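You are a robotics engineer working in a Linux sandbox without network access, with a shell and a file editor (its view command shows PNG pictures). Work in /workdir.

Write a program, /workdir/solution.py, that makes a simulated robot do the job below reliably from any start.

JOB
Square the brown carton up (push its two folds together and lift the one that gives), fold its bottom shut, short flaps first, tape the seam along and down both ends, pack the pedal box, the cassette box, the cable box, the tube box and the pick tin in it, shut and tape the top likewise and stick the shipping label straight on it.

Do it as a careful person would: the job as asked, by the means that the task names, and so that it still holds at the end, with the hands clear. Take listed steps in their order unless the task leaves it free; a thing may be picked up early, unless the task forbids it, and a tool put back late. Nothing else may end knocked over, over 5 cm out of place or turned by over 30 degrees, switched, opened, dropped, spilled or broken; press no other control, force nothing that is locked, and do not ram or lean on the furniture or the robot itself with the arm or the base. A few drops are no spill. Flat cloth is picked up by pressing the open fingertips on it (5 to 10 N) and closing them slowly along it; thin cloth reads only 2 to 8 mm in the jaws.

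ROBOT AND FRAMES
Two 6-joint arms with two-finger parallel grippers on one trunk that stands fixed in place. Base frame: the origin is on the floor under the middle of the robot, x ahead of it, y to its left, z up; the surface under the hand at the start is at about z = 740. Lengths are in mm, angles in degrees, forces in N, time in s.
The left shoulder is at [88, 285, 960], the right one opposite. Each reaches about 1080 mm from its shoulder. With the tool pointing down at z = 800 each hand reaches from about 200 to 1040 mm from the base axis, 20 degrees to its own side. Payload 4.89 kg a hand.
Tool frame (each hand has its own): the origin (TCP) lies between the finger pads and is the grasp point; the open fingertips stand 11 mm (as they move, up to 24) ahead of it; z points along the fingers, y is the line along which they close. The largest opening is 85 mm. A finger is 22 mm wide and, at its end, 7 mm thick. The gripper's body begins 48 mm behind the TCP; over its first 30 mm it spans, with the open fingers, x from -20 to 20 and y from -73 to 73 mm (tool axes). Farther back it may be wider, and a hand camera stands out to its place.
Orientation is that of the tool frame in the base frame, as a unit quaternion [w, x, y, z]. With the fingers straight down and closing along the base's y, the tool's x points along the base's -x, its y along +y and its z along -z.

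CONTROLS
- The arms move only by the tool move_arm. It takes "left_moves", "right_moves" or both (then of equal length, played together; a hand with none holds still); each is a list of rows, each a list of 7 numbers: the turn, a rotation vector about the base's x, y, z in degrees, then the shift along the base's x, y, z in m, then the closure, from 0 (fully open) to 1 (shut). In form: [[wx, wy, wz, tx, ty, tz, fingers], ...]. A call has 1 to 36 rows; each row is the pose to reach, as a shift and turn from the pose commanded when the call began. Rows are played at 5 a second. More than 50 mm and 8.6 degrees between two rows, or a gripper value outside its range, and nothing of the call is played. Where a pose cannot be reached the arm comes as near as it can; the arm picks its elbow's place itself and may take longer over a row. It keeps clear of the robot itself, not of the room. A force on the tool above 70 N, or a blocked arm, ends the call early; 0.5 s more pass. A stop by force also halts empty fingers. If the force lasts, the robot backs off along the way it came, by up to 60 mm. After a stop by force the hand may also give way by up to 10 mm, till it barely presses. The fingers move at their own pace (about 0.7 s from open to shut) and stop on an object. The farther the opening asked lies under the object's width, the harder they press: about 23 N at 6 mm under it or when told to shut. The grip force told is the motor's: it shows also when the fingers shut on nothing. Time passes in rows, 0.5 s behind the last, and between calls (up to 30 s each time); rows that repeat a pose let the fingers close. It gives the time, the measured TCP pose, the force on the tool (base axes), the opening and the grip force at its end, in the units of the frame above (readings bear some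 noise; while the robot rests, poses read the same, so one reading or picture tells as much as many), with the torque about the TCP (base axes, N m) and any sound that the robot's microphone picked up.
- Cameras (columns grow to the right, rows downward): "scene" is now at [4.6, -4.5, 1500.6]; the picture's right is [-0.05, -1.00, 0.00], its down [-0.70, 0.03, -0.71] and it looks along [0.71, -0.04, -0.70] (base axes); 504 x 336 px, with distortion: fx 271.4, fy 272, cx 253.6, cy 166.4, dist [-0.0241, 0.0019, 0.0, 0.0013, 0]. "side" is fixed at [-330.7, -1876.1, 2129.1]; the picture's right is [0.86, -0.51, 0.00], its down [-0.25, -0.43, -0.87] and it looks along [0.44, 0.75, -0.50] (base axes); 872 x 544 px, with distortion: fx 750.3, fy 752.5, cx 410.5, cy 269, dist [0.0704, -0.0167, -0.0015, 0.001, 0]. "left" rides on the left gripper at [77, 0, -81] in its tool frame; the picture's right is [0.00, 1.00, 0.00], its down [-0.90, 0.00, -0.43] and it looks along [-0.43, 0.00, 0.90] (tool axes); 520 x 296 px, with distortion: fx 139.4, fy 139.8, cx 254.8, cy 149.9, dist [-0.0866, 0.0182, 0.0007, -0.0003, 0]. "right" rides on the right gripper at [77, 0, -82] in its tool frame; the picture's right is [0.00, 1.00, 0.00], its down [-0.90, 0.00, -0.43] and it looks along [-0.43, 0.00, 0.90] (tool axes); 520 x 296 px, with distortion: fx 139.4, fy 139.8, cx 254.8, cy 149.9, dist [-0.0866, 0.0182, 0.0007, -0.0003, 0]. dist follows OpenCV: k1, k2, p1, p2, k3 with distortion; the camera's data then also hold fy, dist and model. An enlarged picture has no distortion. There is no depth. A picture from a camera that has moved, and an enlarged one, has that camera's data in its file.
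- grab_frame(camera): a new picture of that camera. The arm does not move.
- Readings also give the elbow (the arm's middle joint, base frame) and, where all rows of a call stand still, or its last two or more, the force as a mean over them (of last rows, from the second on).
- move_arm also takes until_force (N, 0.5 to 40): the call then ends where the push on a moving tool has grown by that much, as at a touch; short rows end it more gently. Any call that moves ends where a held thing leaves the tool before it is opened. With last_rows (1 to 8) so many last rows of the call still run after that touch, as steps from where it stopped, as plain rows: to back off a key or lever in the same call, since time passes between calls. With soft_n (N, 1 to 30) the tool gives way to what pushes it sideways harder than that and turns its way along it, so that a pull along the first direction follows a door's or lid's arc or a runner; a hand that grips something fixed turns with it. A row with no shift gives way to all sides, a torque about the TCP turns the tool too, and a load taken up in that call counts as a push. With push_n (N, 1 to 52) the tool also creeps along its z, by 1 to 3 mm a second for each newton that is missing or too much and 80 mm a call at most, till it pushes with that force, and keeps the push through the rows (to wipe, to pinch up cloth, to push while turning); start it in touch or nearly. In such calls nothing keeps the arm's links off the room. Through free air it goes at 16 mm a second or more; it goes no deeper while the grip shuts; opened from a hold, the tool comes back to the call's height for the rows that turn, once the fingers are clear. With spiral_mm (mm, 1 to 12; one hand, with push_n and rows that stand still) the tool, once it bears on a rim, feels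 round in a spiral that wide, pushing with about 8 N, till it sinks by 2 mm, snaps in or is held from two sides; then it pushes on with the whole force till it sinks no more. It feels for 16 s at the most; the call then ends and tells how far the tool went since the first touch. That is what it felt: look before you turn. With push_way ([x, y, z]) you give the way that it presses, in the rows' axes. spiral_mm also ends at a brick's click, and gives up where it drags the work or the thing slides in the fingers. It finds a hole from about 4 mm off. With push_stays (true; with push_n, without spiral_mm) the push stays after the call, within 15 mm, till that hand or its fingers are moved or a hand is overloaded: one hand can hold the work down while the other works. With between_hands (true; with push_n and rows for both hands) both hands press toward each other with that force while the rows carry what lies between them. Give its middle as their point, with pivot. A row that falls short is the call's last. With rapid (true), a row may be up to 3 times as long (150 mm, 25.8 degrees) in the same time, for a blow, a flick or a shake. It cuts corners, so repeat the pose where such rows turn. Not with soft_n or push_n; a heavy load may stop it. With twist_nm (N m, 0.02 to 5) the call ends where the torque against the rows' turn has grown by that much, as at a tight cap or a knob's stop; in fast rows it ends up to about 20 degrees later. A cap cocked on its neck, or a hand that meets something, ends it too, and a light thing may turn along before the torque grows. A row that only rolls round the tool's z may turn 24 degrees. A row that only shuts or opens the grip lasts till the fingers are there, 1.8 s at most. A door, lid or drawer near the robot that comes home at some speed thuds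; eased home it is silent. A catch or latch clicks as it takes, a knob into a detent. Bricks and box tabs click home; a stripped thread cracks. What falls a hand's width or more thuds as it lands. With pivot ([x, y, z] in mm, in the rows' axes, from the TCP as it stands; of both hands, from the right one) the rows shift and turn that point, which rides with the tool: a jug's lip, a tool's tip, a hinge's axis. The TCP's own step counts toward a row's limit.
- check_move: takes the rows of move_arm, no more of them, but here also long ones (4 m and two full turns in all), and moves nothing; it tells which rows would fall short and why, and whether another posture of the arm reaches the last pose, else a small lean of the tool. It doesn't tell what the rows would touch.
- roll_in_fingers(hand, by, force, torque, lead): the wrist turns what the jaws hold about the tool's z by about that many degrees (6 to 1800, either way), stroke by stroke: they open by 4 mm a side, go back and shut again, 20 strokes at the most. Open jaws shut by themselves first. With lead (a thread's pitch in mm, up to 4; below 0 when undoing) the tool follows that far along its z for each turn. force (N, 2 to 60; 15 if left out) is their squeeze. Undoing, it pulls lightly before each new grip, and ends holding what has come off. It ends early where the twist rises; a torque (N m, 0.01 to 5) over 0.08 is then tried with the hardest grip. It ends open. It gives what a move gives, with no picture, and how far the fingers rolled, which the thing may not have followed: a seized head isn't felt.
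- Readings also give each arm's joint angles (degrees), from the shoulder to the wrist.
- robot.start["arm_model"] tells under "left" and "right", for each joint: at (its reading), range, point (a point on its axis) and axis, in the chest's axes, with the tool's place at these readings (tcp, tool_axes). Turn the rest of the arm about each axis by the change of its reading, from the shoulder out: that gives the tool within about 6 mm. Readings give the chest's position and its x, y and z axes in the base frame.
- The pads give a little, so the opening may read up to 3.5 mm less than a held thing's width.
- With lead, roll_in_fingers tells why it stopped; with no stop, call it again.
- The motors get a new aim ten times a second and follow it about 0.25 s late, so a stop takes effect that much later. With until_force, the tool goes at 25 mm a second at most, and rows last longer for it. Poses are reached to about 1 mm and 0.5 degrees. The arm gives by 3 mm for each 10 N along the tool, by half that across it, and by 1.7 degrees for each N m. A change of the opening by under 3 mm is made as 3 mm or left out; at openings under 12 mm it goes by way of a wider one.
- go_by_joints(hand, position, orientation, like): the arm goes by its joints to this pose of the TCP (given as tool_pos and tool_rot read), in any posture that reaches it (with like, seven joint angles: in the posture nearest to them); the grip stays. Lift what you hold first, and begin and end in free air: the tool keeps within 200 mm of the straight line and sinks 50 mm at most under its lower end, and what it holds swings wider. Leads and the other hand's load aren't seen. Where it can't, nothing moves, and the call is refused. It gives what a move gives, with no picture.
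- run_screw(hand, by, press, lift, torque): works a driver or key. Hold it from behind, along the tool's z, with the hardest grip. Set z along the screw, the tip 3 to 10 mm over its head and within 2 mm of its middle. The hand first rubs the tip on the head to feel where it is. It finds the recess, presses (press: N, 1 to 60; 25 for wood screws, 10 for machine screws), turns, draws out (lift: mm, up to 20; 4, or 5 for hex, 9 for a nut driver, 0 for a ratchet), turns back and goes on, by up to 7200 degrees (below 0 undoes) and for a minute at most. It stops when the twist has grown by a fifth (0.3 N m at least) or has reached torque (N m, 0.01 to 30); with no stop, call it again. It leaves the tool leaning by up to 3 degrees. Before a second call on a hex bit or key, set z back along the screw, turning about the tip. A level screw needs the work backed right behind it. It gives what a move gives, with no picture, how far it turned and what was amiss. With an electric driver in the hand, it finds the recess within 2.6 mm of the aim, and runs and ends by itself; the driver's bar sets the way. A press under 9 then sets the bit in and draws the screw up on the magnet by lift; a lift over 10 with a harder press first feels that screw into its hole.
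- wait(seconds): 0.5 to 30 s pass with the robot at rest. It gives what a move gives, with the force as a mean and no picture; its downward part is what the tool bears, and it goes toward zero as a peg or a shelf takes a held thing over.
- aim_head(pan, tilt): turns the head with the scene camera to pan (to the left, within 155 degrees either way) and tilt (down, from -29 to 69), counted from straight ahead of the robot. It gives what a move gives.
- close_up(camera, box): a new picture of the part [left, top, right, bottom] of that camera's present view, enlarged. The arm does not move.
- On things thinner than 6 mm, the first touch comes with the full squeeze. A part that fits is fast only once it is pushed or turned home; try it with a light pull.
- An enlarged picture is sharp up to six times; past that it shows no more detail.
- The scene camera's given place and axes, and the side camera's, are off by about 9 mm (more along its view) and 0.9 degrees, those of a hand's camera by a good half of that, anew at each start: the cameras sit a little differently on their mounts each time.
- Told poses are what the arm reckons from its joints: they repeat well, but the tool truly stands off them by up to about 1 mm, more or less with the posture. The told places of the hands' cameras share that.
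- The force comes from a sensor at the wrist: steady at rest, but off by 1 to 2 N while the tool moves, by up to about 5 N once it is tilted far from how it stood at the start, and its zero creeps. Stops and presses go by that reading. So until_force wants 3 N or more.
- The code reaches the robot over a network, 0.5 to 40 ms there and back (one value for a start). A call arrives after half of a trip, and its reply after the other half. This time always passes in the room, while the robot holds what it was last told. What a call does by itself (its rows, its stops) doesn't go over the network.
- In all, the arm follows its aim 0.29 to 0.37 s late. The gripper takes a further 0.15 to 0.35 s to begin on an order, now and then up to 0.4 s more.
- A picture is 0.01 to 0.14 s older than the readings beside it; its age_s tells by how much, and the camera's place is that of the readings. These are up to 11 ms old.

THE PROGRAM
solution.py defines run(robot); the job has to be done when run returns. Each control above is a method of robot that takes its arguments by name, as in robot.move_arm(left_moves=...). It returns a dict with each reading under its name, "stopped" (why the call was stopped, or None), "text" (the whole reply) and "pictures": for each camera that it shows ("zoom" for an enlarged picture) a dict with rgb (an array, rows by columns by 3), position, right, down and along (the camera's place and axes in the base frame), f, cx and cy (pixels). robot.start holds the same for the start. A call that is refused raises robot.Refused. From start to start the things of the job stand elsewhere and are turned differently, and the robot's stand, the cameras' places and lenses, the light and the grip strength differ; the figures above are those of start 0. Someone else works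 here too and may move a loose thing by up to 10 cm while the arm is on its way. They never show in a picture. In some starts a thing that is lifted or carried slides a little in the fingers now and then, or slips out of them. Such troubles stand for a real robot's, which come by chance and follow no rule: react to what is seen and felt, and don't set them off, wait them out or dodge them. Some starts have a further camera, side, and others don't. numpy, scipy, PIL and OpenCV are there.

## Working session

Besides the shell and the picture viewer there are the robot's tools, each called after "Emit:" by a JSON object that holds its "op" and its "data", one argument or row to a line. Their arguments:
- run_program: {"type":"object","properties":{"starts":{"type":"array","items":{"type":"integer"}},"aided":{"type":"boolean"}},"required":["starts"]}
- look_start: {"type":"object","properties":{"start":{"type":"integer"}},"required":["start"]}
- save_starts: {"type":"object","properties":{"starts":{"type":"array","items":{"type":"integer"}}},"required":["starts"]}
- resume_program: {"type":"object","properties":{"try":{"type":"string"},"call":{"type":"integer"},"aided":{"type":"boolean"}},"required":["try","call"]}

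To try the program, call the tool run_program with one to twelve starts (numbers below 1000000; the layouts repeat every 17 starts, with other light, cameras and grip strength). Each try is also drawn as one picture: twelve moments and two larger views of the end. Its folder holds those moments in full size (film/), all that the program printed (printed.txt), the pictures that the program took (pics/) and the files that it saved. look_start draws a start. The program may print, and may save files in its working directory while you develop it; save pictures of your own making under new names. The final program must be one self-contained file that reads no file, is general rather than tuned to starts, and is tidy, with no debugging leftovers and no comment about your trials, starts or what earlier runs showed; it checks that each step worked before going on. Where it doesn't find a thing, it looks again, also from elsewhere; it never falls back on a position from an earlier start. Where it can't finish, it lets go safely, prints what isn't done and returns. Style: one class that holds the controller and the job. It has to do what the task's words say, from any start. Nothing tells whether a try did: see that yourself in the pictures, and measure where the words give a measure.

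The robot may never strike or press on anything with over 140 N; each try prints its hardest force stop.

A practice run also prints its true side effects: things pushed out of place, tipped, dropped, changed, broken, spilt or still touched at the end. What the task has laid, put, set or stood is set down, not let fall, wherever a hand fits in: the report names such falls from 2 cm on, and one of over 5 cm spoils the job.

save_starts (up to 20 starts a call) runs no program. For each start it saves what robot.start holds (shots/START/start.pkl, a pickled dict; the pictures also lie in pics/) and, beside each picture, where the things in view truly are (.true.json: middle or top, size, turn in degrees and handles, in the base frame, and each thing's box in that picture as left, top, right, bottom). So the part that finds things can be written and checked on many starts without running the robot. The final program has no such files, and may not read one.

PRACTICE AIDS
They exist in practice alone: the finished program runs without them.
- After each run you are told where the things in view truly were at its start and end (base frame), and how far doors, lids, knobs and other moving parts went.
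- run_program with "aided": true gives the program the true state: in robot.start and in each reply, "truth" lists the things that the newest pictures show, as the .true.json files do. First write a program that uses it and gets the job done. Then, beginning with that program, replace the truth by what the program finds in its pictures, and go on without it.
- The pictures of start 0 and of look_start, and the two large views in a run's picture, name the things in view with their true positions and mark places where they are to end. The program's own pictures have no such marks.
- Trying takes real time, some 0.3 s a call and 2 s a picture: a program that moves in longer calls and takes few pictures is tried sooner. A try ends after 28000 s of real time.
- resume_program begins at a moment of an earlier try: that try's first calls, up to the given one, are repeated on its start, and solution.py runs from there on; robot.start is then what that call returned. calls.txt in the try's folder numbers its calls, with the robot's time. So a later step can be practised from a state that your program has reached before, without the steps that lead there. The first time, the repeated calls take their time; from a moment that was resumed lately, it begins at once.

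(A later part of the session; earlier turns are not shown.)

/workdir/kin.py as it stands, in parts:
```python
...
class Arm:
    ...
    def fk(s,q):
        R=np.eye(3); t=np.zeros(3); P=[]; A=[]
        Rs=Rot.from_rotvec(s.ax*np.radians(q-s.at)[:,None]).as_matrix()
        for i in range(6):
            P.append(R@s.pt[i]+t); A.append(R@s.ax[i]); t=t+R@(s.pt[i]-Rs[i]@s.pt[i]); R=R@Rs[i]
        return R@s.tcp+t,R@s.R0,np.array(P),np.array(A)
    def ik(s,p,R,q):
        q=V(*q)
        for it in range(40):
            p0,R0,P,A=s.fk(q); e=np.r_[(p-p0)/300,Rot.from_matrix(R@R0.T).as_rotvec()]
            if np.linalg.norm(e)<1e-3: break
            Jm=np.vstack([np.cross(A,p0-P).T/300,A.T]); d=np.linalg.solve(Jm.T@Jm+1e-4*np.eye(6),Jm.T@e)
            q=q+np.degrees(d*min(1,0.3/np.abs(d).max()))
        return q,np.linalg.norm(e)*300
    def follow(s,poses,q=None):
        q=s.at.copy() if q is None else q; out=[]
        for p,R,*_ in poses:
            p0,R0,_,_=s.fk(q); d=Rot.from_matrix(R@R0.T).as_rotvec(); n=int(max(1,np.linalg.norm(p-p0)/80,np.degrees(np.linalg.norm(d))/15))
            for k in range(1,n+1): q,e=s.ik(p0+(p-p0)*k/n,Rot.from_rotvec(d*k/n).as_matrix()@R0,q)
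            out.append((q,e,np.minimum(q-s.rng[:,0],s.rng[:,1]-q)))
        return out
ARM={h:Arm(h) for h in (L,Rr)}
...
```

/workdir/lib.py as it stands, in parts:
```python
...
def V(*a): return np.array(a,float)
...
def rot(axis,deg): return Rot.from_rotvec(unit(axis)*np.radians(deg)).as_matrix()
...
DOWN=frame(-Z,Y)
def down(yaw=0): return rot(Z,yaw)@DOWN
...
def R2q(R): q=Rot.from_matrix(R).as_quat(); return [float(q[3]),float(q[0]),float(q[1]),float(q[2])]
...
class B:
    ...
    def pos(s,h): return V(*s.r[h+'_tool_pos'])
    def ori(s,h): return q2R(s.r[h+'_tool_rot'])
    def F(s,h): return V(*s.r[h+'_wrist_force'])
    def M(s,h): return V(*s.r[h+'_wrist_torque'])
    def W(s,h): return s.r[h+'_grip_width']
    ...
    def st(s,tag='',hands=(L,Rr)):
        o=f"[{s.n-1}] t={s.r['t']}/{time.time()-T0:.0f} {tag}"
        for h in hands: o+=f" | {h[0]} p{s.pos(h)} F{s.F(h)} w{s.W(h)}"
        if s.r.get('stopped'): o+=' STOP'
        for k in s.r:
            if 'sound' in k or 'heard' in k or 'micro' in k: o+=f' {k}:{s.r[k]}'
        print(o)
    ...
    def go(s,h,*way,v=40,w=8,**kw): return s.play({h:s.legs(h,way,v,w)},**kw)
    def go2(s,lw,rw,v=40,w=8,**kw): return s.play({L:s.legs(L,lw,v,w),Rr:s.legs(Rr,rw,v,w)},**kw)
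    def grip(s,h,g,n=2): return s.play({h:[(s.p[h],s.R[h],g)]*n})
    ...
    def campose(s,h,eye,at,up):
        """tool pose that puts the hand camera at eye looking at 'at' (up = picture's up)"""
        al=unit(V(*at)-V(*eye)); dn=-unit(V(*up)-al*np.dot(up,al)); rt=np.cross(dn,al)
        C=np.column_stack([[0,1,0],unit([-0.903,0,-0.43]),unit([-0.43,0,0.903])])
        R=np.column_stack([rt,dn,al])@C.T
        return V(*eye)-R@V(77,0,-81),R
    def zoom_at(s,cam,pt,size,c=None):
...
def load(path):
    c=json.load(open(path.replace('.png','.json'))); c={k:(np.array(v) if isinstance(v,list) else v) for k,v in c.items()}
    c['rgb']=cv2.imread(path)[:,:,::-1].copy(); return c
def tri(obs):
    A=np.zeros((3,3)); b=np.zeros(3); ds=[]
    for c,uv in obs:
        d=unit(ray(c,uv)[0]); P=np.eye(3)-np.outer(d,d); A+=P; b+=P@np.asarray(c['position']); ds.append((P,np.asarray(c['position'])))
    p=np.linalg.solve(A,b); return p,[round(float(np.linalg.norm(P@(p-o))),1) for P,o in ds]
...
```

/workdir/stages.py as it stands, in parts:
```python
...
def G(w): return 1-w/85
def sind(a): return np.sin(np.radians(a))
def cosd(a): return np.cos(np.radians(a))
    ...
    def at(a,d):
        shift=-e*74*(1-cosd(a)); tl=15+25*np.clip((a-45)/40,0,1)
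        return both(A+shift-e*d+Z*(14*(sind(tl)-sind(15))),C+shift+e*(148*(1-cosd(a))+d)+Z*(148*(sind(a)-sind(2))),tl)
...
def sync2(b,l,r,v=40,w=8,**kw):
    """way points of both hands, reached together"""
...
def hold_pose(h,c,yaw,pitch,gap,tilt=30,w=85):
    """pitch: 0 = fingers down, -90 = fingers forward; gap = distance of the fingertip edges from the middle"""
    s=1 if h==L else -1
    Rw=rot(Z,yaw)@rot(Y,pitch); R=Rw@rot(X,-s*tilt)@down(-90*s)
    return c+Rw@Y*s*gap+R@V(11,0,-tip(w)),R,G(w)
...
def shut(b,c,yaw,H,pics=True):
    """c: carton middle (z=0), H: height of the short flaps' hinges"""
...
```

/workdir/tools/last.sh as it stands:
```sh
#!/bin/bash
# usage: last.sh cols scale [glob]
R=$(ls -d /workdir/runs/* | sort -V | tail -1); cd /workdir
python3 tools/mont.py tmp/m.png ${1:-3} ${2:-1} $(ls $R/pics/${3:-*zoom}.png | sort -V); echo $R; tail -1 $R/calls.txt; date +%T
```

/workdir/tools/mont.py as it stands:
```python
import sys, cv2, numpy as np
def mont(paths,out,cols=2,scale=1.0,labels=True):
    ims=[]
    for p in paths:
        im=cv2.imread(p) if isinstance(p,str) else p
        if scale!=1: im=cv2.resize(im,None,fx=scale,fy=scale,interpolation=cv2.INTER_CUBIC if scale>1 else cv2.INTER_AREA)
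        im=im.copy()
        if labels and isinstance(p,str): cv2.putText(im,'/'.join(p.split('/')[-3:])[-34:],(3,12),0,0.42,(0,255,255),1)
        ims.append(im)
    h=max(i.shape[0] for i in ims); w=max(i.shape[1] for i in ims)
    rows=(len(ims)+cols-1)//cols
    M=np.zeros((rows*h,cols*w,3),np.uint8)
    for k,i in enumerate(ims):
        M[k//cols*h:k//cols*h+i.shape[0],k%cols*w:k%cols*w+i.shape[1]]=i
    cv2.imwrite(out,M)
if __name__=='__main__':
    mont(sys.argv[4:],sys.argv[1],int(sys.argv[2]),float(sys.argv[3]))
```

View /workdir/tmp/m.png

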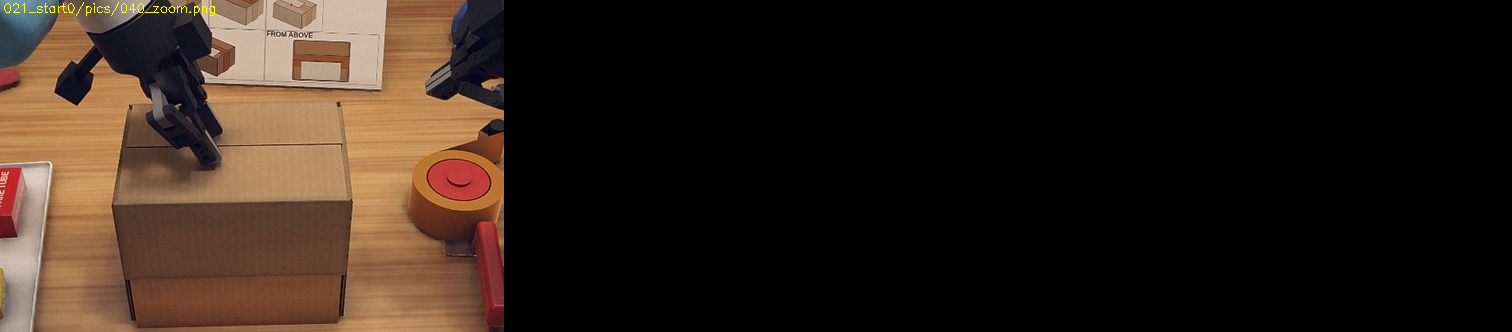

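```bash
cd /workdir
cat >> stages.py <<'E'
ROLLER=V(234,-31,0)
def gun_grip(u=40,tau=30,w=4):
    """tool pose in the gun's frame"""
    return V(u,0,w),rot(Y,-tau)@DOWN
def gun_at(roller,yaw,lean):
    """gun frame (origin, axes) with its roller's middle at roller, travelling along the carton's +y, handle leaning ahead"""
    R=rot(Z,yaw)@rot(X,-lean)@np.column_stack([-Z,-Y,-X]); return roller-R@ROLLER,R
def tool_of(gun,grip): return gun[0]+gun[1]@grip[0],gun[1]@grip[1]
E
python3 - <<'E'
from stages import *; from kin import *
for yaw in (0,25,90):
 for tau in (0,30):
  g=gun_grip(40,tau); c=V(705,0,0); e=rot(Z,yaw)@Y
  home=(V(661,-276,769),rot(Z,-5)); print('yaw',yaw,'tau',tau)
  P=[tool_of(home,g),tool_of((home[0]+Z*250,home[1]),g),tool_of((home[0]+Z*250,rot(Z,90)@rot(Y,45)),g)]
  P+=[tool_of(gun_at(c+e*y+Z*z,yaw,l),g) for y,z,l in ((-126,870,-35),(0,933,0),(126,933,55),(126,865,60),(126,865,90))]
  for (q,er,m),p in list(zip(ARM[Rr].follow(P),P))[2:]: print('   ',p[0].round(),q.round(),round(er),round(m.min()),ARM[Rr].fk(q)[2][3].round())
E
```

```text
yaw 0 tau 0
    [ 661. -245.  994.] [ 19.  31.  79.  92. 132. -64.] 0 38 [ 612. -225. 1195.]
    [ 701. -263. 1011.] [   3.   41.  120.  251.   93. -145.] 0 22 [ 466. -390.  911.]
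    [ 701.  -31. 1127.] [  30.   37.   96.  224.  120. -180.] 0 -5 [ 523. -141. 1027.]
    [ 701.  267. 1070.] [  50.   73.   33.  197.  140. -235.] 0 -60 [556. 186. 970.]
    [701. 279. 989.] [  51.   83.   26.  199.  141. -240.] 0 -65 [557. 198. 889.]
    [701. 320. 896.] [  52.  103.   -3.  189.  142. -270.] 34 -95 [542. 220. 802.]
yaw 0 tau 30
    [ 661. -245.  994.] [ 10.  22.  86. 106. 105. -80.] 0 65 [ 584. -324. 1232.]
    [ 701. -263. 1011.] [  -6.   23.  125.  211.   68. -152.] 0 23 [ 434. -454. 1021.]
    [ 701.  -31. 1127.] [  29.   23.   96.  175.  115. -165.] 0 10 [ 504. -169. 1164.]
    [ 701.  267. 1070.] [  53.   76.   10.  122.  160. -185.] 0 -10 [ 542.  224. 1082.]
    [701. 279. 989.] [  53.   85.    5.  124.  162. -189.] 10 -14 [542. 238. 993.]
    [701. 320. 896.] [  55.   97.    5.  170.  175. -248.] 117 -73 [511. 247. 828.]
yaw 25 tau 0
    [ 661. -245.  994.] [ 19.  31.  79.  92. 132. -64.] 0 38 [ 612. -225. 1195.]
    [ 812. -240. 1011.] [  -6.   48.  100.  238.   59. -145.] 0 30 [ 580. -468.  911.]
    [ 714.  -30. 1127.] [  19.   34.  103.  227.   84. -180.] 0 -5 [ 536. -252. 1027.]
    [ 588.  240. 1070.] [  49.   51.   81.  221.  114. -235.] 0 -60 [465.  55. 970.]
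    [584. 251. 989.] [  50.   59.   78.  227.  115. -240.] 0 -65 [461.  67. 889.]
    [566. 288. 896.] [  53.   72.   68.  230.  118. -270.] 0 -95 [448. 110. 796.]
yaw 25 tau 30
    [ 661. -245.  994.] [ 10.  22.  86. 106. 105. -80.] 0 65 [ 584. -324. 1232.]
    [ 812. -240. 1011.] [ -10.   35.  101.  188.   43. -170.] 0 5 [ 570. -505. 1031.]
    [ 714.  -30. 1127.] [  19.   20.  100.  180.   85. -183.] 0 -8 [ 518. -255. 1162.]
    [ 588.  240. 1070.] [  55.   49.   69.  181.  142. -216.] 0 -41 [ 434.  131. 1051.]
    [584. 251. 989.] [  56.   58.   67.  189.  145. -222.] 0 -47 [431. 150. 960.]
    [566. 288. 896.] [  60.   86.   34.  210.  155. -270.] 0 -95 [435. 246. 796.]
yaw 90 tau 0
    [ 661. -245.  994.] [ 19.  31.  79.  92. 132. -64.] 0 38 [ 612. -225. 1195.]
    [ 968.   -4. 1011.] [   2.   97.  -10.  151.    2. -171.] 58 -12 [ 872. -378.  928.]
    [ 736.   -4. 1127.] [   3.  116.  -65.  140.    3. -180.] 0 -67 [ 744. -373. 1027.]
    [ 438.   -4. 1070.] [   6.  146. -123.  113.    6. -235.] 0 -125 [ 451. -372.  970.]
    [426.  -4. 989.] [   6.  158. -123.  125.    6. -240.] 0 -125 [ 440. -372.  889.]
    [385.  -4. 896.] [   7.  173. -125.  139.    7. -270.] 0 -127 [ 400. -372.  796.]
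yaw 90 tau 30
    [ 661. -245.  994.] [ 10.  22.  86. 106. 105. -80.] 0 65 [ 584. -324. 1232.]
    [ 968.   -4. 1011.] [   4.   74.    7.   54.   28. -261.] 106 -86 [ 854. -355. 1134.]
    [ 736.   -4. 1127.] [   6.   30.   74.  115.   31. -258.] 0 -83 [ 652. -350. 1230.]
    [ 438.   -4. 1070.] [  14.    9.  139.  212.   42. -258.] 0 -83 [ 327. -347. 1049.]
    [426.  -4. 989.] [  15.   26.  142.  237.   43. -259.] 0 -84 [ 318. -346.  956.]
    [385.  -4. 896.] [  18.   60.  136.  286.   48. -270.] 0 -95 [ 303. -335.  796.]
```

```bash
cd /workdir
python3 - <<'E'
s=open('stages.py').read()
s=s.replace("return V(u,0,w),rot(Y,-tau)@DOWN","return V(u,0,w),rot(Y,-tau)@down(180)")
open('stages.py','w').write(s)
from stages import *; from kin import *
for tau in (0,15):
  yaw=0; g=gun_grip(40,tau); c=V(705,0,0); e=rot(Z,yaw)@Y
  home=(V(661,-276,769),rot(Z,-8)); print('yaw',yaw,'tau',tau)
  P=[(V(690,-276,950),down(90)),tool_of(home,g),tool_of((home[0]+Z*250,home[1]),g),tool_of((home[0]+Z*350,rot(Z,-90)),g),tool_of((home[0]+Z*350,rot(Z,-170)),g)]
  P+=[tool_of(gun_at(c+e*y+Z*z,yaw,l),g) for y,z,l in ((-126,870,-35),(0,933,0),(126,933,55),(126,865,60),(126,865,90))]
  for (q,er,m),p in list(zip(ARM[Rr].follow(P),P)): print('   ',p[0].round(),q.round(),round(er),round(m.min()),ARM[Rr].fk(q)[2][3].round())
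E
cat > solution.py <<'E'
import sys; sys.path.insert(0,'/workdir')
from stages import *
def run(robot):
    b=B(robot); b.cams=pickle.load(open('/workdir/shots/0/start.pkl','rb'))['pictures']
    home=(V(661,-276,769),rot(Z,-5)); nose=home[0]+home[1]@V(222,-15,0)
    b.go(Rr,(b.p[Rr]+Z*30,),(*b.campose(Rr,nose+Z*175,nose,-X),0)); b.zoom_at(Rr,nose,150)
    b.go(Rr,b.campose(Rr,nose+V(60,-110,170),nose,Z)); b.zoom_at(Rr,nose,150)
    g=gun_grip(40,15); p,R=tool_of((home[0],rot(Z,-7)),g)
    b.go(Rr,(p+Z*170,down(90)),(p+Z*100,R,G(45)),(p,)); b.st('at')
    for w in (18,14,10,6,2):
        b.grip(Rr,G(w),3); print(w,b.W(Rr),b.r['right_grip_force'],b.F(Rr))
    b.go(Rr,(p+Z*60,),v=15); b.st('lifted'); print(b.M(Rr),b.T['red tape gun'])
    b.zoom_at('scene',p+V(60,0,60),420)
E
```

```text
yaw 0 tau 0
    [ 690. -276.  950.] [  1.  24.  90. 113.  90. -89.] 0 74 [ 592. -405. 1192.]
    [ 701. -282.  773.] [   0.   39.   97.  135.   90. -172.] 0 3 [ 602. -409. 1015.]
    [ 701. -282. 1023.] [   0.   22.   81.  103.   90. -172.] 0 3 [ 602. -409. 1265.]
    [ 661. -316. 1123.] [ -3.  14.  77.  91.  90. -93.] 0 75 [ 555. -438. 1365.]
    [ 622. -283. 1123.] [  0.  10.  82.  92.  90. -10.] 0 80 [ 522. -411. 1365.]
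    [ 701. -263. 1011.] [  3.  41. 120. 251.  93.  35.] 0 22 [ 466. -389.  911.]
    [ 701.  -31. 1127.] [ 30.  37.  96. 224. 120.   0.] 0 49 [ 523. -141. 1027.]
    [ 701.  267. 1070.] [ 50.  73.  33. 197. 140. -55.] 0 30 [556. 186. 970.]
    [701. 279. 989.] [ 51.  83.  26. 199. 141. -60.] 0 24 [557. 198. 889.]
    [701. 320. 896.] [ 52.  99.   3. 193. 142. -90.] 34 1 [542. 220. 802.]
yaw 0 tau 15
    [ 690. -276.  950.] [  1.  24.  90. 113.  90. -89.] 0 74 [ 592. -405. 1192.]
    [ 701. -282.  773.] [   1.   37.  107.  159.   92. -171.] 0 4 [ 545. -402.  981.]
    [ 701. -282. 1023.] [   1.   16.   94.  125.   92. -171.] 0 4 [ 545. -402. 1231.]
    [ 661. -316. 1123.] [  3.  16.  75.  91. 105. -87.] 0 65 [ 568. -386. 1358.]
    [ 622. -283. 1123.] [ 1. 19. 68. 72. 92. -8.] 0 66 [ 590. -401. 1382.]
    [ 701. -263. 1011.] [ -2.  31. 124. 233.  80.  34.] 0 40 [ 442. -425.  965.]
    [ 701.  -31. 1127.] [ 30.  29.  98. 200. 119.   8.] 0 51 [ 505. -156. 1094.]
    [ 701.  267. 1070.] [ 52.  76.  22. 169. 153. -39.] 0 17 [ 547.  214. 1011.]
    [701. 279. 989.] [ 53.  89.   7. 168. 155. -45.] 0 5 [550. 231. 925.]
    [701. 320. 896.] [ 55.  97.   7. 193. 159. -89.] 89 5 [520. 237. 813.]
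```

Emit:
{"op": "resume_program", "data": {
  "try": "021_start0",
  "call": 28,
  "aided": true
}}

```text
start 0: the program ran to its end; ended at 77 s after 1 calls; force stops 0; side effects: wj carton back bottom is still touched; wj carton front bottom is still touched; picture: runs/022_start0/film.png
truly, at the start (base frame, mm): pedal box middle [830.0, 388.0, 764.0], turned -84.0 degrees; brown carton inside top [718.0, 59.0, 818.0], turned -93.0 degrees; cassette box middle [740.0, 383.0, 780.0], turned -89.0 degrees; cable box middle [645.0, 387.0, 759.0], turned -83.0 degrees; tube box middle [807.0, 275.0, 762.0], turned 1.0 degrees; pick tin middle [667.0, 273.0, 755.0], turned 7.0 degrees; shipping label middle [735.0, -451.0, 815.0], turned -74.0 degrees; brown carton right bottom flap middle [670.0, -124.0, 744.0], turned to -0.0 degrees (shut 90.0, open 0.0); brown carton back bottom flap middle [667.0, -89.0, 751.0], turned to 0.0 degrees (shut 90.0, open 0.0); red tape gun middle [756.0, -267.0, 769.0], turned -5.0 degrees; brown carton back wall middle [756.0, -93.0, 751.0], turned to 178.0 degrees (shut 90.0, open 0.0); white order tray middle [738.0, 343.0, 746.0], turned -87.0 degrees; brown carton back top flap middle [845.0, -97.0, 751.0], turned to 0.0 degrees (shut 90.0, open 0.0); brown carton front bottom flap middle [674.0, 61.0, 742.0], turned to 0.0 degrees (shut 90.0, open 0.0); label feeder middle [738.0, -451.0, 777.0], turned -74.0 degrees; brown carton left bottom flap middle [680.0, 96.0, 748.0], turned to 0.0 degrees (shut 90.0, open 0.0)
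truly, at the end (base frame, mm): brown carton middle [628.0, 1.0, 866.0], turned -90.0 degrees; pedal box middle [830.0, 388.0, 764.0], turned -84.0 degrees; brown carton inside top [705.0, 0.0, 911.0], turned -90.0 degrees; cassette box middle [740.0, 383.0, 780.0], turned -89.0 degrees; cable box middle [645.0, 387.0, 759.0], turned -83.0 degrees; tube box middle [807.0, 275.0, 762.0], turned 1.0 degrees; pick tin middle [667.0, 273.0, 755.0], turned 7.0 degrees; shipping label middle [735.0, -451.0, 815.0], turned -74.0 degrees; brown carton front bottom flap middle [666.0, 0.0, 919.0], turned to 87.6 degrees (shut 90.0, open 0.0); brown carton left bottom flap middle [705.0, 73.0, 913.0], turned to 89.6 degrees (shut 90.0, open 0.0); brown carton back bottom flap middle [744.0, -2.0, 919.0], turned to 87.8 degrees (shut 90.0, open 0.0); brown carton right bottom flap middle [705.0, -74.0, 913.0], turned to 89.6 degrees (shut 90.0, open 0.0); brown carton left wall middle [706.0, 111.0, 866.0], turned to 89.2 degrees (shut 90.0, open 0.0); brown carton back wall middle [782.0, -2.0, 866.0], turned to 90.8 degrees (shut 90.0, open 0.0); red tape gun middle [756.0, -267.0, 769.0], turned -5.0 degrees; brown carton right wall middle [704.0, -113.0, 866.0], turned to 89.2 degrees (shut 90.0, open 0.0)
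truly, parts that move: brown carton right bottom flap turns from 90 (shut) to 0 (open) degrees: -0 at the start, -0 to 98.8 on the way, 89.6 at the end; brown carton back bottom flap turns from 90 (shut) to 0 (open) degrees: 0 at the start, 0 to 88.5 on the way, 87.8 at the end; brown carton back wall turns from 90 (shut) to 0 (open) degrees: 178 at the start, 45 to 178 on the way, 90.8 at the end; brown carton back top flap turns from 90 (shut) to 0 (open) degrees: 0 at the start, 0 to 4.6 on the way, 4.6 at the end; brown carton front bottom flap turns from 90 (shut) to 0 (open) degrees: 0 at the start, 0 to 90.3 on the way, 87.6 at the end; brown carton left bottom flap turns from 90 (shut) to 0 (open) degrees: 0 at the start, 0 to 97.7 on the way, 89.6 at the end; brown carton left wall turns from 90 (shut) to 0 (open) degrees: 88.5 at the start, 88.5 to 135 on the way, 89.2 at the end; brown carton right wall turns from 90 (shut) to 0 (open) degrees: 88.5 at the start, 88.5 to 135 on the way, 89.2 at the end
  !! None ['right hand out of reach, approached as far as the arm can: row 15 (row 15: joint 3 at its end (1 is at the shoulder); short by 22.0 mm and 7.0 degrees)']
```

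```bash
cd /workdir; tools/last.sh 3 1
```

```text
/workdir/runs/022_start0
29 77.3 s move_arm
03:41:52
```

View /workdir/tmp/m.png

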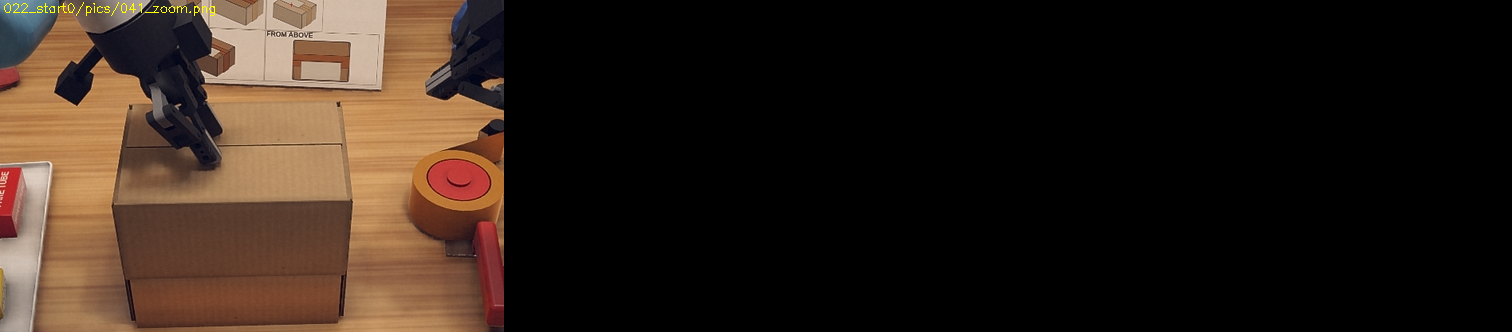

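```bash
cd /workdir; sed -i 's/nose+Z\*175,nose,-X)/nose+Z*175,nose,-Y)/; s/nose+V(60,-110,170),nose,Z)/nose+V(-20,110,150),nose,-Y)/' solution.py
```

```text
(no output)
```

Emit:
{"op": "resume_program", "data": {
  "try": "021_start0",
  "call": 28,
  "aided": true
}}

```text
start 0: the program ran to its end; ended at 92 s after 12 calls; force stops 0; side effects: wj carton back bottom is still touched; wj carton front bottom is still touched; wj gun is still touched; picture: runs/023_start0/film.png
truly, at the start (base frame, mm): pedal box middle [830.0, 388.0, 764.0], turned -84.0 degrees; brown carton inside top [718.0, 59.0, 818.0], turned -93.0 degrees; cassette box middle [740.0, 383.0, 780.0], turned -89.0 degrees; cable box middle [645.0, 387.0, 759.0], turned -83.0 degrees; tube box middle [807.0, 275.0, 762.0], turned 1.0 degrees; pick tin middle [667.0, 273.0, 755.0], turned 7.0 degrees; shipping label middle [735.0, -451.0, 815.0], turned -74.0 degrees; brown carton right bottom flap middle [670.0, -124.0, 744.0], turned to -0.0 degrees (shut 90.0, open 0.0); brown carton back bottom flap middle [667.0, -89.0, 751.0], turned to 0.0 degrees (shut 90.0, open 0.0); red tape gun middle [756.0, -267.0, 769.0], turned -5.0 degrees; brown carton back wall middle [756.0, -93.0, 751.0], turned to 178.0 degrees (shut 90.0, open 0.0); white order tray middle [738.0, 343.0, 746.0], turned -87.0 degrees; brown carton back top flap middle [845.0, -97.0, 751.0], turned to 0.0 degrees (shut 90.0, open 0.0); brown carton front bottom flap middle [674.0, 61.0, 742.0], turned to 0.0 degrees (shut 90.0, open 0.0); label feeder middle [738.0, -451.0, 777.0], turned -74.0 degrees; brown carton left bottom flap middle [680.0, 96.0, 748.0], turned to 0.0 degrees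 (shut 90.0, open 0.0)
truly, at the end (base frame, mm): brown carton middle [628.0, 1.0, 866.0], turned -90.0 degrees; pedal box middle [830.0, 388.0, 764.0], turned -84.0 degrees; brown carton inside top [705.0, 0.0, 911.0], turned -90.0 degrees; cassette box middle [740.0, 383.0, 780.0], turned -89.0 degrees; cable box middle [645.0, 387.0, 759.0], turned -83.0 degrees; tube box middle [807.0, 275.0, 762.0], turned 1.0 degrees; pick tin middle [667.0, 273.0, 755.0], turned 7.0 degrees; shipping label middle [735.0, -451.0, 815.0], turned -74.0 degrees; brown carton front bottom flap middle [666.0, 1.0, 919.0], turned to 87.5 degrees (shut 90.0, open 0.0); brown carton left bottom flap middle [705.0, 73.0, 913.0], turned to 89.6 degrees (shut 90.0, open 0.0); brown carton back bottom flap middle [744.0, -2.0, 919.0], turned to 87.8 degrees (shut 90.0, open 0.0); red tape gun middle [758.0, -271.0, 814.0], turned -7.0 degrees; brown carton right bottom flap middle [705.0, -74.0, 913.0], turned to 89.6 degrees (shut 90.0, open 0.0); brown carton left wall middle [706.0, 111.0, 866.0], turned to 89.2 degrees (shut 90.0, open 0.0); brown carton back wall middle [782.0, -2.0, 866.0], turned to 90.8 degrees (shut 90.0, open 0.0); brown carton right wall middle [704.0, -113.0, 866.0], turned to 89.2 degrees (shut 90.0, open 0.0)
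truly, parts that move: brown carton right bottom flap turns from 90 (shut) to 0 (open) degrees: -0 at the start, -0 to 89.6 on the way, 89.6 at the end; brown carton back bottom flap turns from 90 (shut) to 0 (open) degrees: 0 at the start, 0 to 87.8 on the way, 87.8 at the end; brown carton back wall turns from 90 (shut) to 0 (open) degrees: 178 at the start, 90.8 to 178 on the way, 90.8 at the end; brown carton back top flap turns from 90 (shut) to 0 (open) degrees: 0 at the start, 0 to 0 on the way, 0 at the end; brown carton front bottom flap turns from 90 (shut) to 0 (open) degrees: 0 at the start, 0 to 87.5 on the way, 87.5 at the end; brown carton left bottom flap turns from 90 (shut) to 0 (open) degrees: 0 at the start, 0 to 89.6 on the way, 89.6 at the end; brown carton left wall turns from 90 (shut) to 0 (open) degrees: 89.2 at the start, 89.2 to 89.2 on the way, 89.2 at the end; brown carton right wall turns from 90 (shut) to 0 (open) degrees: 89.2 at the start, 89.2 to 89.2 on the way, 89.2 at the end
[5] t=83.0/14 at | l p[699.1  28.4 946.3] F[-0.1 -2.3  7.5] w36.0 | r p[ 701.4 -281.5  773.8] F[-0.3  0.5  0.8] w45.1
18 22.1 14.4 [0.9 1.1 2.8]
14 22.1 22.6 [0.6 0.8 2.7]
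10 22.1 22.0 [0.7 0.9 3.2]
6 22.1 22.3 [0.6 0.6 3.5]
2 22.1 22.9 [0.1 0.9 3. ]
[11] t=91.5/26 lifted | l p[699.1  28.5 946.3] F[-0.6 -2.   7.6] w36.5 | r p[ 700.5 -280.6  832.9] F[-0.4  0.7 -3.9] w22.1
[-0.1  0.2 -0. ] {'name': 'red tape gun', 'centre': [758.0, -271.0, 813.0], 'size': [307.0, 125.0, 58.0], 'yaw': -7.0, 'tilt': 18, 'foot_top_z': [737.0, 890.0], 'handles': [[668.0, -277.0, 843.0]], 'stamp': 11}
```

```bash
cd /workdir; R=$(ls -d runs/* | tail -1); python3 tools/mont.py tmp/m.png 3 1 $(ls $R/pics/*zoom.png | tail -3)
```

```text
(no output)
```

View /workdir/tmp/m.png

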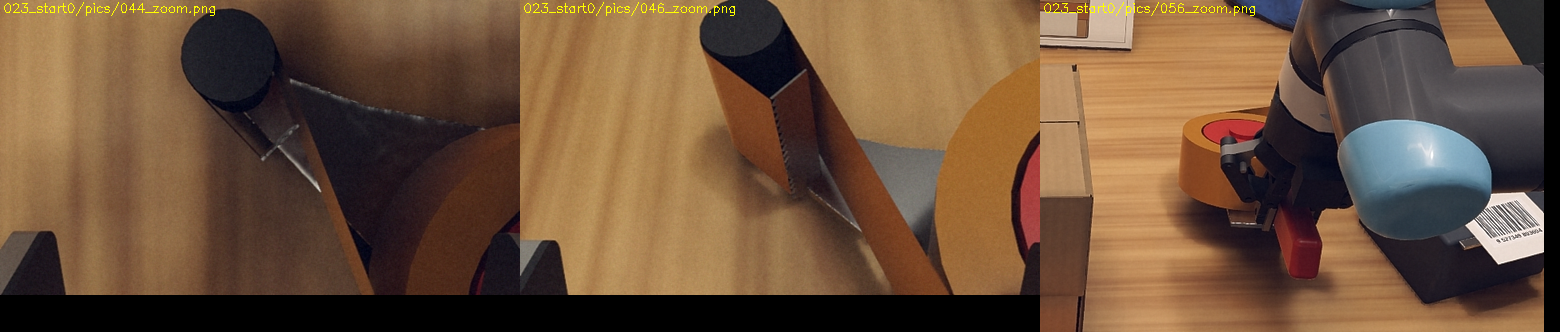

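```bash
cd /workdir
python3 - <<'E'
from stages import *; from kin import *
from lib import load
a=load('runs/023_start0/pics/044_zoom.png'); c=load('runs/023_start0/pics/046_zoom.png')
H=(V(661,-276,769),rot(Z,-5))
for n,p,q in (('roller top',(229,53),(745-520,22)),('blade tip top',(260,161),(772-520,98)),('blade root top',(299,126),(807-520,69))):
    P,e=tri([(a,p),(c,q)]); print(n,H[1].T@(P-H[0]),e)
for yaw,cx,cy in ((0,705,0),(45,705,0),(60,720,0),(75,734,0),(90,734,0),(90,660,0),(90,734,-50)):
  tau=50
  g=gun_grip(45,tau); c=V(cx,cy,0); e=rot(Z,yaw)@Y
  home=(V(661,-276,769),rot(Z,-5)); print('yaw',yaw,cx,cy)
  P=[(V(690,-276,950),down(90)),tool_of(home,g),tool_of((home[0]+Z*250,home[1]@rot(Y,40)),g),tool_of((home[0]+Z*350,rot(Z,-70)@rot(Y,70)),g)]
  P+=[tool_of(gun_at(c+e*y+Z*z,yaw,l),g) for y,z,l in ((-126,870,-20),(0,933,0),(126,933,55),(126,865,60),(126,795,60),(126,865,90))]
  for k,((q,er,m),p) in enumerate(zip(ARM[Rr].follow(P),P)):
     if k>3 or yaw==0: print('   ',p[0].round(),q.round(),round(er),round(m.min()),ARM[Rr].fk(q)[2][3].round())
E
```

```text
roller top [231.1 -36.5  28.2] [0.4, 0.4]
blade tip top [221.1 -10.4  25.9] [0.3, 0.3]
blade root top [212.4 -20.   26.3] [0.1, 0.1]
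yaw 0 705 0
    [ 690. -276.  950.] [  1.  24.  90. 113.  90. -89.] 0 74 [ 592. -405. 1192.]
    [ 706. -280.  773.] [   3.   49.  119.  218.   96. -175.] 0 0 [ 463. -394.  852.]
    [ 698. -279.  993.] [   1.   19.   93.  122.   91. -174.] 0 1 [ 560. -404. 1214.]
    [ 668. -294. 1078.] [  -8.   19.   77.   86.   72. -119.] 0 56 [ 581. -484. 1322.]
    [ 701. -220. 1037.] [  0.  13. 113. 168.  75.  13.] 0 51 [ 472. -411. 1145.]
    [ 701.  -31. 1122.] [ 26.  21.  85. 143. 107.  21.] 0 63 [ 530. -180. 1247.]
    [ 701.  263. 1067.] [ 52.  75.  -1.  64. 153.  36.] 75 -3 [ 542.  204. 1174.]
    [701. 274. 986.] [ 53.  81.  -1.  63. 156.  39.] 76 -3 [ 544.  223. 1098.]
    [701. 274. 916.] [ 53.  85.  -1.  67. 156.  40.] 68 -3 [ 549.  230. 1034.]
    [701. 315. 896.] [ 55.  87.  -1.  17. 168.  71.] 175 -3 [ 526.  250. 1001.]
yaw 45 705 0
    [ 858. -158. 1037.] [ -2.  38.  70. 126.  50. -33.] 0 68 [ 693. -437. 1179.]
    [ 724.  -25. 1122.] [ 15.  21.  85. 142.  71. -24.] 0 79 [ 568. -278. 1249.]
    [ 516.  183. 1067.] [ 56.  34.  89. 172. 138. -33.] 0 32 [ 368.   56. 1098.]
    [508. 191. 986.] [ 58.  43.  90. 184. 142. -37.] 0 28 [ 359.   74. 1001.]
    [508. 191. 916.] [ 58.  50.  90. 191. 142. -37.] 0 28 [359.  74. 931.]
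    [479. 220. 896.] [ 64.  73.  65. 227. 159. -90.] 0 11 [352. 185. 796.]
yaw 60 720 0
    [ 908. -113. 1037.] [  0.  52.  41. 101.  47. -49.] 0 39 [ 787. -408. 1198.]
    [ 745.  -19. 1122.] [ 12.  25.  78. 132.  61. -40.] 0 76 [ 608. -296. 1258.]
    [ 490.  128. 1067.] [ 51.  24. 107. 190. 121. -48.] 0 49 [ 348.  -50. 1088.]
    [481. 134. 986.] [ 53.  35. 109. 206. 126. -52.] 0 44 [337. -35. 991.]
    [481. 134. 916.] [ 53.  44. 109. 214. 126. -52.] 0 44 [338. -34. 921.]
    [445. 154. 896.] [ 61.  63.  94. 246. 141. -90.] 0 27 [317.  49. 796.]
yaw 75 734 0
    [ 945.  -61. 1037.] [  4.  80. -15.  62.  46. -65.] 39 -17 [ 831. -364. 1203.]
    [ 763.  -12. 1122.] [ 10.  95. -67.  47.  54. -58.] 0 -69 [ 653. -304. 1274.]
    [ 479.   64. 1067.] [  40.  129. -123.   70.   99.  -61.] 0 -125 [ 340. -172. 1084.]
    [468.  67. 986.] [  43.  144. -126.   85.  103.  -64.] 0 -128 [ 330. -162.  987.]
    [468.  67. 916.] [  43.  155. -125.   96.  103.  -64.] 0 -127 [ 330. -162.  917.]
    [429.  78. 896.] [  51.  167. -116.  140.  116.  -90.] 0 -118 [ 308. -105.  796.]
yaw 90 734 0
    [ 954.   -4. 1037.] [  7.  66.  15.  67.  48. -80.] 108 13 [ 826. -314. 1201.]
    [ 765.   -4. 1122.] [ 10.  36.  56. 100.  51. -77.] 0 54 [ 690. -302. 1293.]
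    [ 471.   -4. 1067.] [ 24.   6. 134. 202.  70. -76.] 0 30 [ 328. -295. 1085.]
    [460.  -4. 986.] [ 25.  21. 139. 226.  73. -77.] 0 25 [ 317. -292.  988.]
    [460.  -4. 916.] [ 25.  35. 139. 240.  73. -77.] 0 25 [ 317. -292.  918.]
    [419.  -4. 896.] [ 31.  59. 133. 282.  81. -90.] 0 -9 [ 299. -269.  796.]
yaw 90 660 0
    [ 880.   -4. 1037.] [  8.  78. -13.  51.  48. -80.] 41 -15 [ 821. -306. 1219.]
    [ 691.   -4. 1122.] [ 11.  94. -72.  31.  51. -76.] 0 -74 [ 619. -303. 1291.]
    [ 397.   -4. 1067.] [  30.  127. -141.   49.   76.  -73.] 0 -143 [ 269. -292. 1084.]
    [386.  -4. 986.] [  32.  149. -146.   70.   79.  -74.] 0 -148 [ 259. -288.  987.]
    [386.  -4. 916.] [  32.  166. -146.   87.   79.  -74.] 0 -148 [ 259. -288.  917.]
    [345.  -4. 896.] [  40.  187. -138.  139.   90.  -90.] 0 -140 [ 242. -256.  796.]
yaw 90 734 -50
    [ 954.  -54. 1037.] [  4.  72.   1.  58.  48. -84.] 104 -1 [ 835. -353. 1208.]
    [ 765.  -54. 1122.] [  6.  33.  59.  98.  50. -82.] 0 57 [ 680. -347. 1298.]
    [ 471.  -54. 1067.] [ 15.   0. 139. 200.  63. -80.] 0 25 [ 305. -345. 1086.]
    [460. -54. 986.] [ 16.  18. 145. 228.  65. -81.] 0 19 [ 295. -343.  989.]
    [460. -54. 916.] [ 16.  34. 145. 244.  65. -81.] 0 19 [ 295. -343.  919.]
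    [419. -54. 896.] [ 21.  61. 139. 290.  71. -90.] 0 -17 [ 279. -328.  796.]
```

```bash
cd /workdir
cat >> kin.py <<'E'
class Fake:
    """kinematics-only stand-in for the robot"""
    Refused=Exception
    def __init__(s,poses=None):
        s.q={h:ARM[h].at.copy() for h in ARM}; s.pose={h:ARM[h].fk(s.q[h])[:2] for h in ARM}; s.t=0; s.n=0; s.g={L:0,Rr:0}
        for h,ps in (poses or {}).items(): s.q[h]=ARM[h].follow(ps)[-1][0]; s.pose[h]=ps[-1][:2]
        s.start=s.reply()
    def reply(s):
        r=dict(t=round(s.t,1),stopped=None,text='',pictures={'zoom':None})
        for h in ARM: r.update({h+'_tool_pos':list(s.pose[h][0]),h+'_tool_rot':R2q(s.pose[h][1]),h+'_wrist_force':[0,0,0],h+'_wrist_torque':[0,0,0],h+'_grip_width':85*(1-s.g[h]),h+'_grip_force':0,h+'_joint angles':list(np.insert(s.q[h],2,0))})
        return r
    def move_arm(s,**a):
        s.n+=1; o=f'call {s.n}'
        for h in ARM:
            rows=a.get(h+'_moves')
            if not rows: continue
            p0,R0=s.pose[h]; lo=np.full(6,999.); err=0; low=999
            for r in rows:
                p=p0+V(*r[3:6])*1000; R=Rot.from_rotvec(np.radians(r[:3])).as_matrix()@R0
                s.q[h],e=ARM[h].ik(p,R,s.q[h]); err=max(err,e); s.q[h][2]=max(s.q[h][2],3)
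                lo=np.minimum(lo,np.minimum(s.q[h]-ARM[h].rng[:,0],ARM[h].rng[:,1]-s.q[h])); low=min(low,ARM[h].fk(s.q[h])[2][3:,2].min())
                lo[4]=min(lo[4],abs(s.q[h][4]))
            s.pose[h]=p,R; s.g[h]=rows[-1][6]; n=len(rows)
            if lo.min()<20 or err>1 or low<830: o+=f' | {h[0]} j{lo.argmin()+1} margin {lo.min():.0f} err {err:.0f} low {low:.0f} at {p.round()}'
        s.t+=n/5+.5
        if '|' in o: print('   FAKE',o)
        return s.reply()
    def wait(s,**a): return s.reply()
    def close_up(s,**a): return s.reply()
def fake(poses=None):
    import collections
    b=B(Fake(poses)); b.T=collections.defaultdict(lambda:dict(now=90,stamp=-99,top=[0,0,0])); b.zoom_at=lambda *a,**k:None; b.carton=lambda *a:None; b.st=lambda t='',*a:print(t); return b
E
cat >> stages.py <<'E'
def overfold(b,cc,yaw,p1=30,amount=48):
    l,r=[],[]; Rz=rot(Z,yaw)
    for a in list(np.linspace(0,amount,9)[1:])+list(np.linspace(amount,0,9)[1:]):
        d=Rz@V(110*sind(a),-110*(1-cosd(a)),0)
        l.append(hold_pose(L,cc+d,yaw,p1,110)); r.append(hold_pose(Rr,cc-d,yaw,p1,110))
    sync2(b,l,r,v=12)
def carry(b,cc,yaw,p,c2,yaw2,p2,n=8,gap=110):
    a=[(cc+(c2-cc)*f,yaw+(yaw2-yaw)*f,p+(p2-p)*f,gap) for f in np.linspace(0,1,n+1)[1:]]
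    sync2(b,[hold_pose(L,*x) for x in a],[hold_pose(Rr,*x) for x in a],v=20)
def let_go(b,cc,yaw,p):
    sync2(b,[hold_pose(L,cc,yaw,p,110),hold_pose(L,cc,yaw,p,144)],[hold_pose(Rr,cc,yaw,p,110),hold_pose(Rr,cc,yaw,p,144)],v=6)
E
python3 - <<'E'
from stages import *; from kin import *
for cx,cy,yaw in ((705,0,45),(705,-30,40),(660,0,45)):
    print('=====',cx,cy,yaw)
    cc=V(700,0,887); b=fake({h:[hold_pose(h,cc,0,30,110)] for h in (L,Rr)})
    overfold(b,cc,0); c2=V(cx,cy,887); carry(b,cc,0,30,c2,yaw,30); let_go(b,c2-Z*17,yaw,30); print('shut'); shut(b,V(cx,cy,0),yaw,913)
E
```

```text
===== 705 0 45
   FAKE call 2 | r j3 margin 1 err 71 low 984 at [795. -87. 891.]
   FAKE call 3 | r j3 margin 1 err 83 low 966 at [ 819. -111.  874.]
shut
   FAKE call 4 | r j3 margin 1 err 127 low 996 at [ 810. -105.  994.]
crease
   FAKE call 7 | r j3 margin 1 err 40 low 999 at [771. -74. 976.]
   FAKE call 8 | r j3 margin 1 err 2 low 938 at [751. -54. 928.]
pivot
   FAKE call 9 | r j3 margin 8 err 39 low 999 at [ 667. -104. 1004.]
long1
B presses
long2
held
===== 705 -30 40
   FAKE call 2 | r j3 margin 13 err 40 low 988 at [ 787. -125.  891.]
   FAKE call 3 | r j3 margin 13 err 51 low 970 at [ 809. -151.  874.]
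shut
   FAKE call 4 | r j3 margin 13 err 95 low 999 at [ 800. -144.  994.]
crease
   FAKE call 7 | r j3 margin 1 err 11 low 999 at [ 764. -110.  976.]
pivot
   FAKE call 9 | r j3 margin 1 err 7 low 921 at [ 658. -131. 1004.]
long1
B presses
long2
held
===== 660 0 45
   FAKE call 2 | r j3 margin 13 err 24 low 991 at [750. -87. 891.]
   FAKE call 3 | r j3 margin 13 err 35 low 973 at [ 774. -111.  874.]
shut
   FAKE call 4 | r j3 margin 12 err 80 low 999 at [ 765. -105.  994.]
crease
   FAKE call 7 | r j3 margin 13 err 0 low 999 at [726. -74. 976.]
pivot
   FAKE call 9 | r j3 margin 10 err 0 low 999 at [ 622. -104. 1004.]
long1
B presses
long2
held
```

```bash
cd /workdir; python3 - <<'E'
from stages import *; from kin import *
A=ARM[Rr]
def ok(p,R,q):
    q,e=A.ik(p,R,q); return q,(e<1 and q[2]>12)
for tau in (40,50):
 for u in (45,):
  g=gun_grip(u,tau)
  for cx,cy,yaw in ((705,0,0),(660,0,0),(705,-40,0),(705,0,15),(705,-30,15),(705,0,25),(660,0,15)):
    o=f'tau {tau} c {cx} {cy} yaw {yaw}: '
    for y,z in ((126,933),(170,933),(126,865),(126,795)):
        e=rot(Z,yaw)@Y; q=V(26,21,85,143,107,21); best=None
        q=A.follow([tool_of(gun_at(V(cx,cy,z)+e*y,yaw,-20),g)],q)[-1][0]
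        for l in range(-20,91,5):
            q,good=ok(*tool_of(gun_at(V(cx,cy,z)+e*y,yaw,l),g),q)
            if not good: break
            best=l
        o+=f' {(y,z)} {best}'
    print(o)
E
```

```text
tau 40 c 705 0 yaw 0:  (126, 933) 40 (170, 933) 30 (126, 865) 45 (126, 795) 50
tau 40 c 660 0 yaw 0:  (126, 933) 50 (170, 933) 35 (126, 865) 55 (126, 795) 55
tau 40 c 705 -40 yaw 0:  (126, 933) 55 (170, 933) 40 (126, 865) 60 (126, 795) 60
tau 40 c 705 0 yaw 15:  (126, 933) 80 (170, 933) 70 (126, 865) 80 (126, 795) 75
tau 40 c 705 -30 yaw 15:  (126, 933) 80 (170, 933) 80 (126, 865) 80 (126, 795) 80
tau 40 c 705 0 yaw 25:  (126, 933) 90 (170, 933) 85 (126, 865) 85 (126, 795) 85
tau 40 c 660 0 yaw 15:  (126, 933) 85 (170, 933) 80 (126, 865) 85 (126, 795) 80
tau 50 c 705 0 yaw 0:  (126, 933) 30 (170, 933) 20 (126, 865) 35 (126, 795) 40
tau 50 c 660 0 yaw 0:  (126, 933) 35 (170, 933) 25 (126, 865) 40 (126, 795) 45
tau 50 c 705 -40 yaw 0:  (126, 933) 40 (170, 933) 30 (126, 865) 45 (126, 795) 50
tau 50 c 705 0 yaw 15:  (126, 933) 70 (170, 933) 50 (126, 865) 75 (126, 795) 75
tau 50 c 705 -30 yaw 15:  (126, 933) 80 (170, 933) 65 (126, 865) 80 (126, 795) 80
tau 50 c 705 0 yaw 25:  (126, 933) 85 (170, 933) 85 (126, 865) 85 (126, 795) 85
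tau 50 c 660 0 yaw 15:  (126, 933) 75 (170, 933) 55 (126, 865) 75 (126, 795) 75
```

```bash
cd /workdir
sed -i 's/^ROLLER=V(234,-31,0)/ROLLER=V(233,-33,0)/' stages.py
cat >> stages.py <<'E'
def take_gun(b,home,tau=48,u=45):
    g=gun_grip(u,tau,2); p,R=tool_of(home,g)
    b.go(Rr,(b.p[Rr]+Z*30,),(p+Z*190,down(90)),(p+Z*110,tool_of(home,gun_grip(u,20))[1],G(45)),(p+Z*45,R),(p,)); b.grip(Rr,G(8),4); b.st('gripped')
    b.go(Rr,(p+Z*70,),v=15); b.st('lifted'); print(b.T['red tape gun'])
    return g
def gun_in_hand(b,g):
    t=b.T['red tape gun']; R=b.ori(Rr); p=b.pos(Rr); Rg=R@g[1].T
    print('   gun: handle off',Rg.T@(V(*t['handles'][0])-(p-Rg@g[0])),'centre',Rg.T@(V(*t['centre'])-(p-Rg@g[0])),b.n-t['stamp'],'w',b.W(Rr),'M',b.M(Rr))
E
cat > solution.py <<'E'
import sys; sys.path.insert(0,'/workdir')
from stages import *
def run(robot,b=None):
    if b is None: b=B(robot)
    b.cams=pickle.load(open('/workdir/shots/0/start.pkl','rb'))['pictures']
    b.p[L]=b.p[L]-Z*5
    home=(V(661,-276,769),rot(Z,-7)); g=take_gun(b,home); gun_in_hand(b,g)
    c=V(705,0,0)
    def P(y,z,l): return tool_of(gun_at(c+Y*y+Z*z,0,l),g)
    way=[tool_of((V(650,-290,1060),home[1]@rot(Y,45)),g),tool_of((V(650,-290,1120),rot(Z,-90)@rot(Y,80)),g),P(-190,900,-20),P(-145,866,-20)]
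    b.go2([(b.p[L],)],way); b.st('ready'); gun_in_hand(b,g)
    b.zoom_at('side',V(705,-130,900),500)
if __name__=='__main__':
    from kin import *
    b=fake({Rr:[(V(675,-198,1018),down(90))],L:[(V(699,28,946),down(-90))]}); gun_in_hand=lambda *a:0; run(None,b)
E
python3 solution.py
```

```text
   FAKE call 1 | r j6 margin 2 err 0 low 859 at [ 706. -281.  771.]
   FAKE call 2 | r j6 margin 2 err 0 low 859 at [ 706. -281.  771.]
gripped
   FAKE call 3 | r j6 margin 2 err 0 low 873 at [ 706. -281.  841.]
lifted
{'now': 90, 'stamp': -99, 'top': [0, 0, 0]}
   FAKE call 4 | r j6 margin 1 err 0 low 980 at [ 703. -240. 1031.]
ready
```

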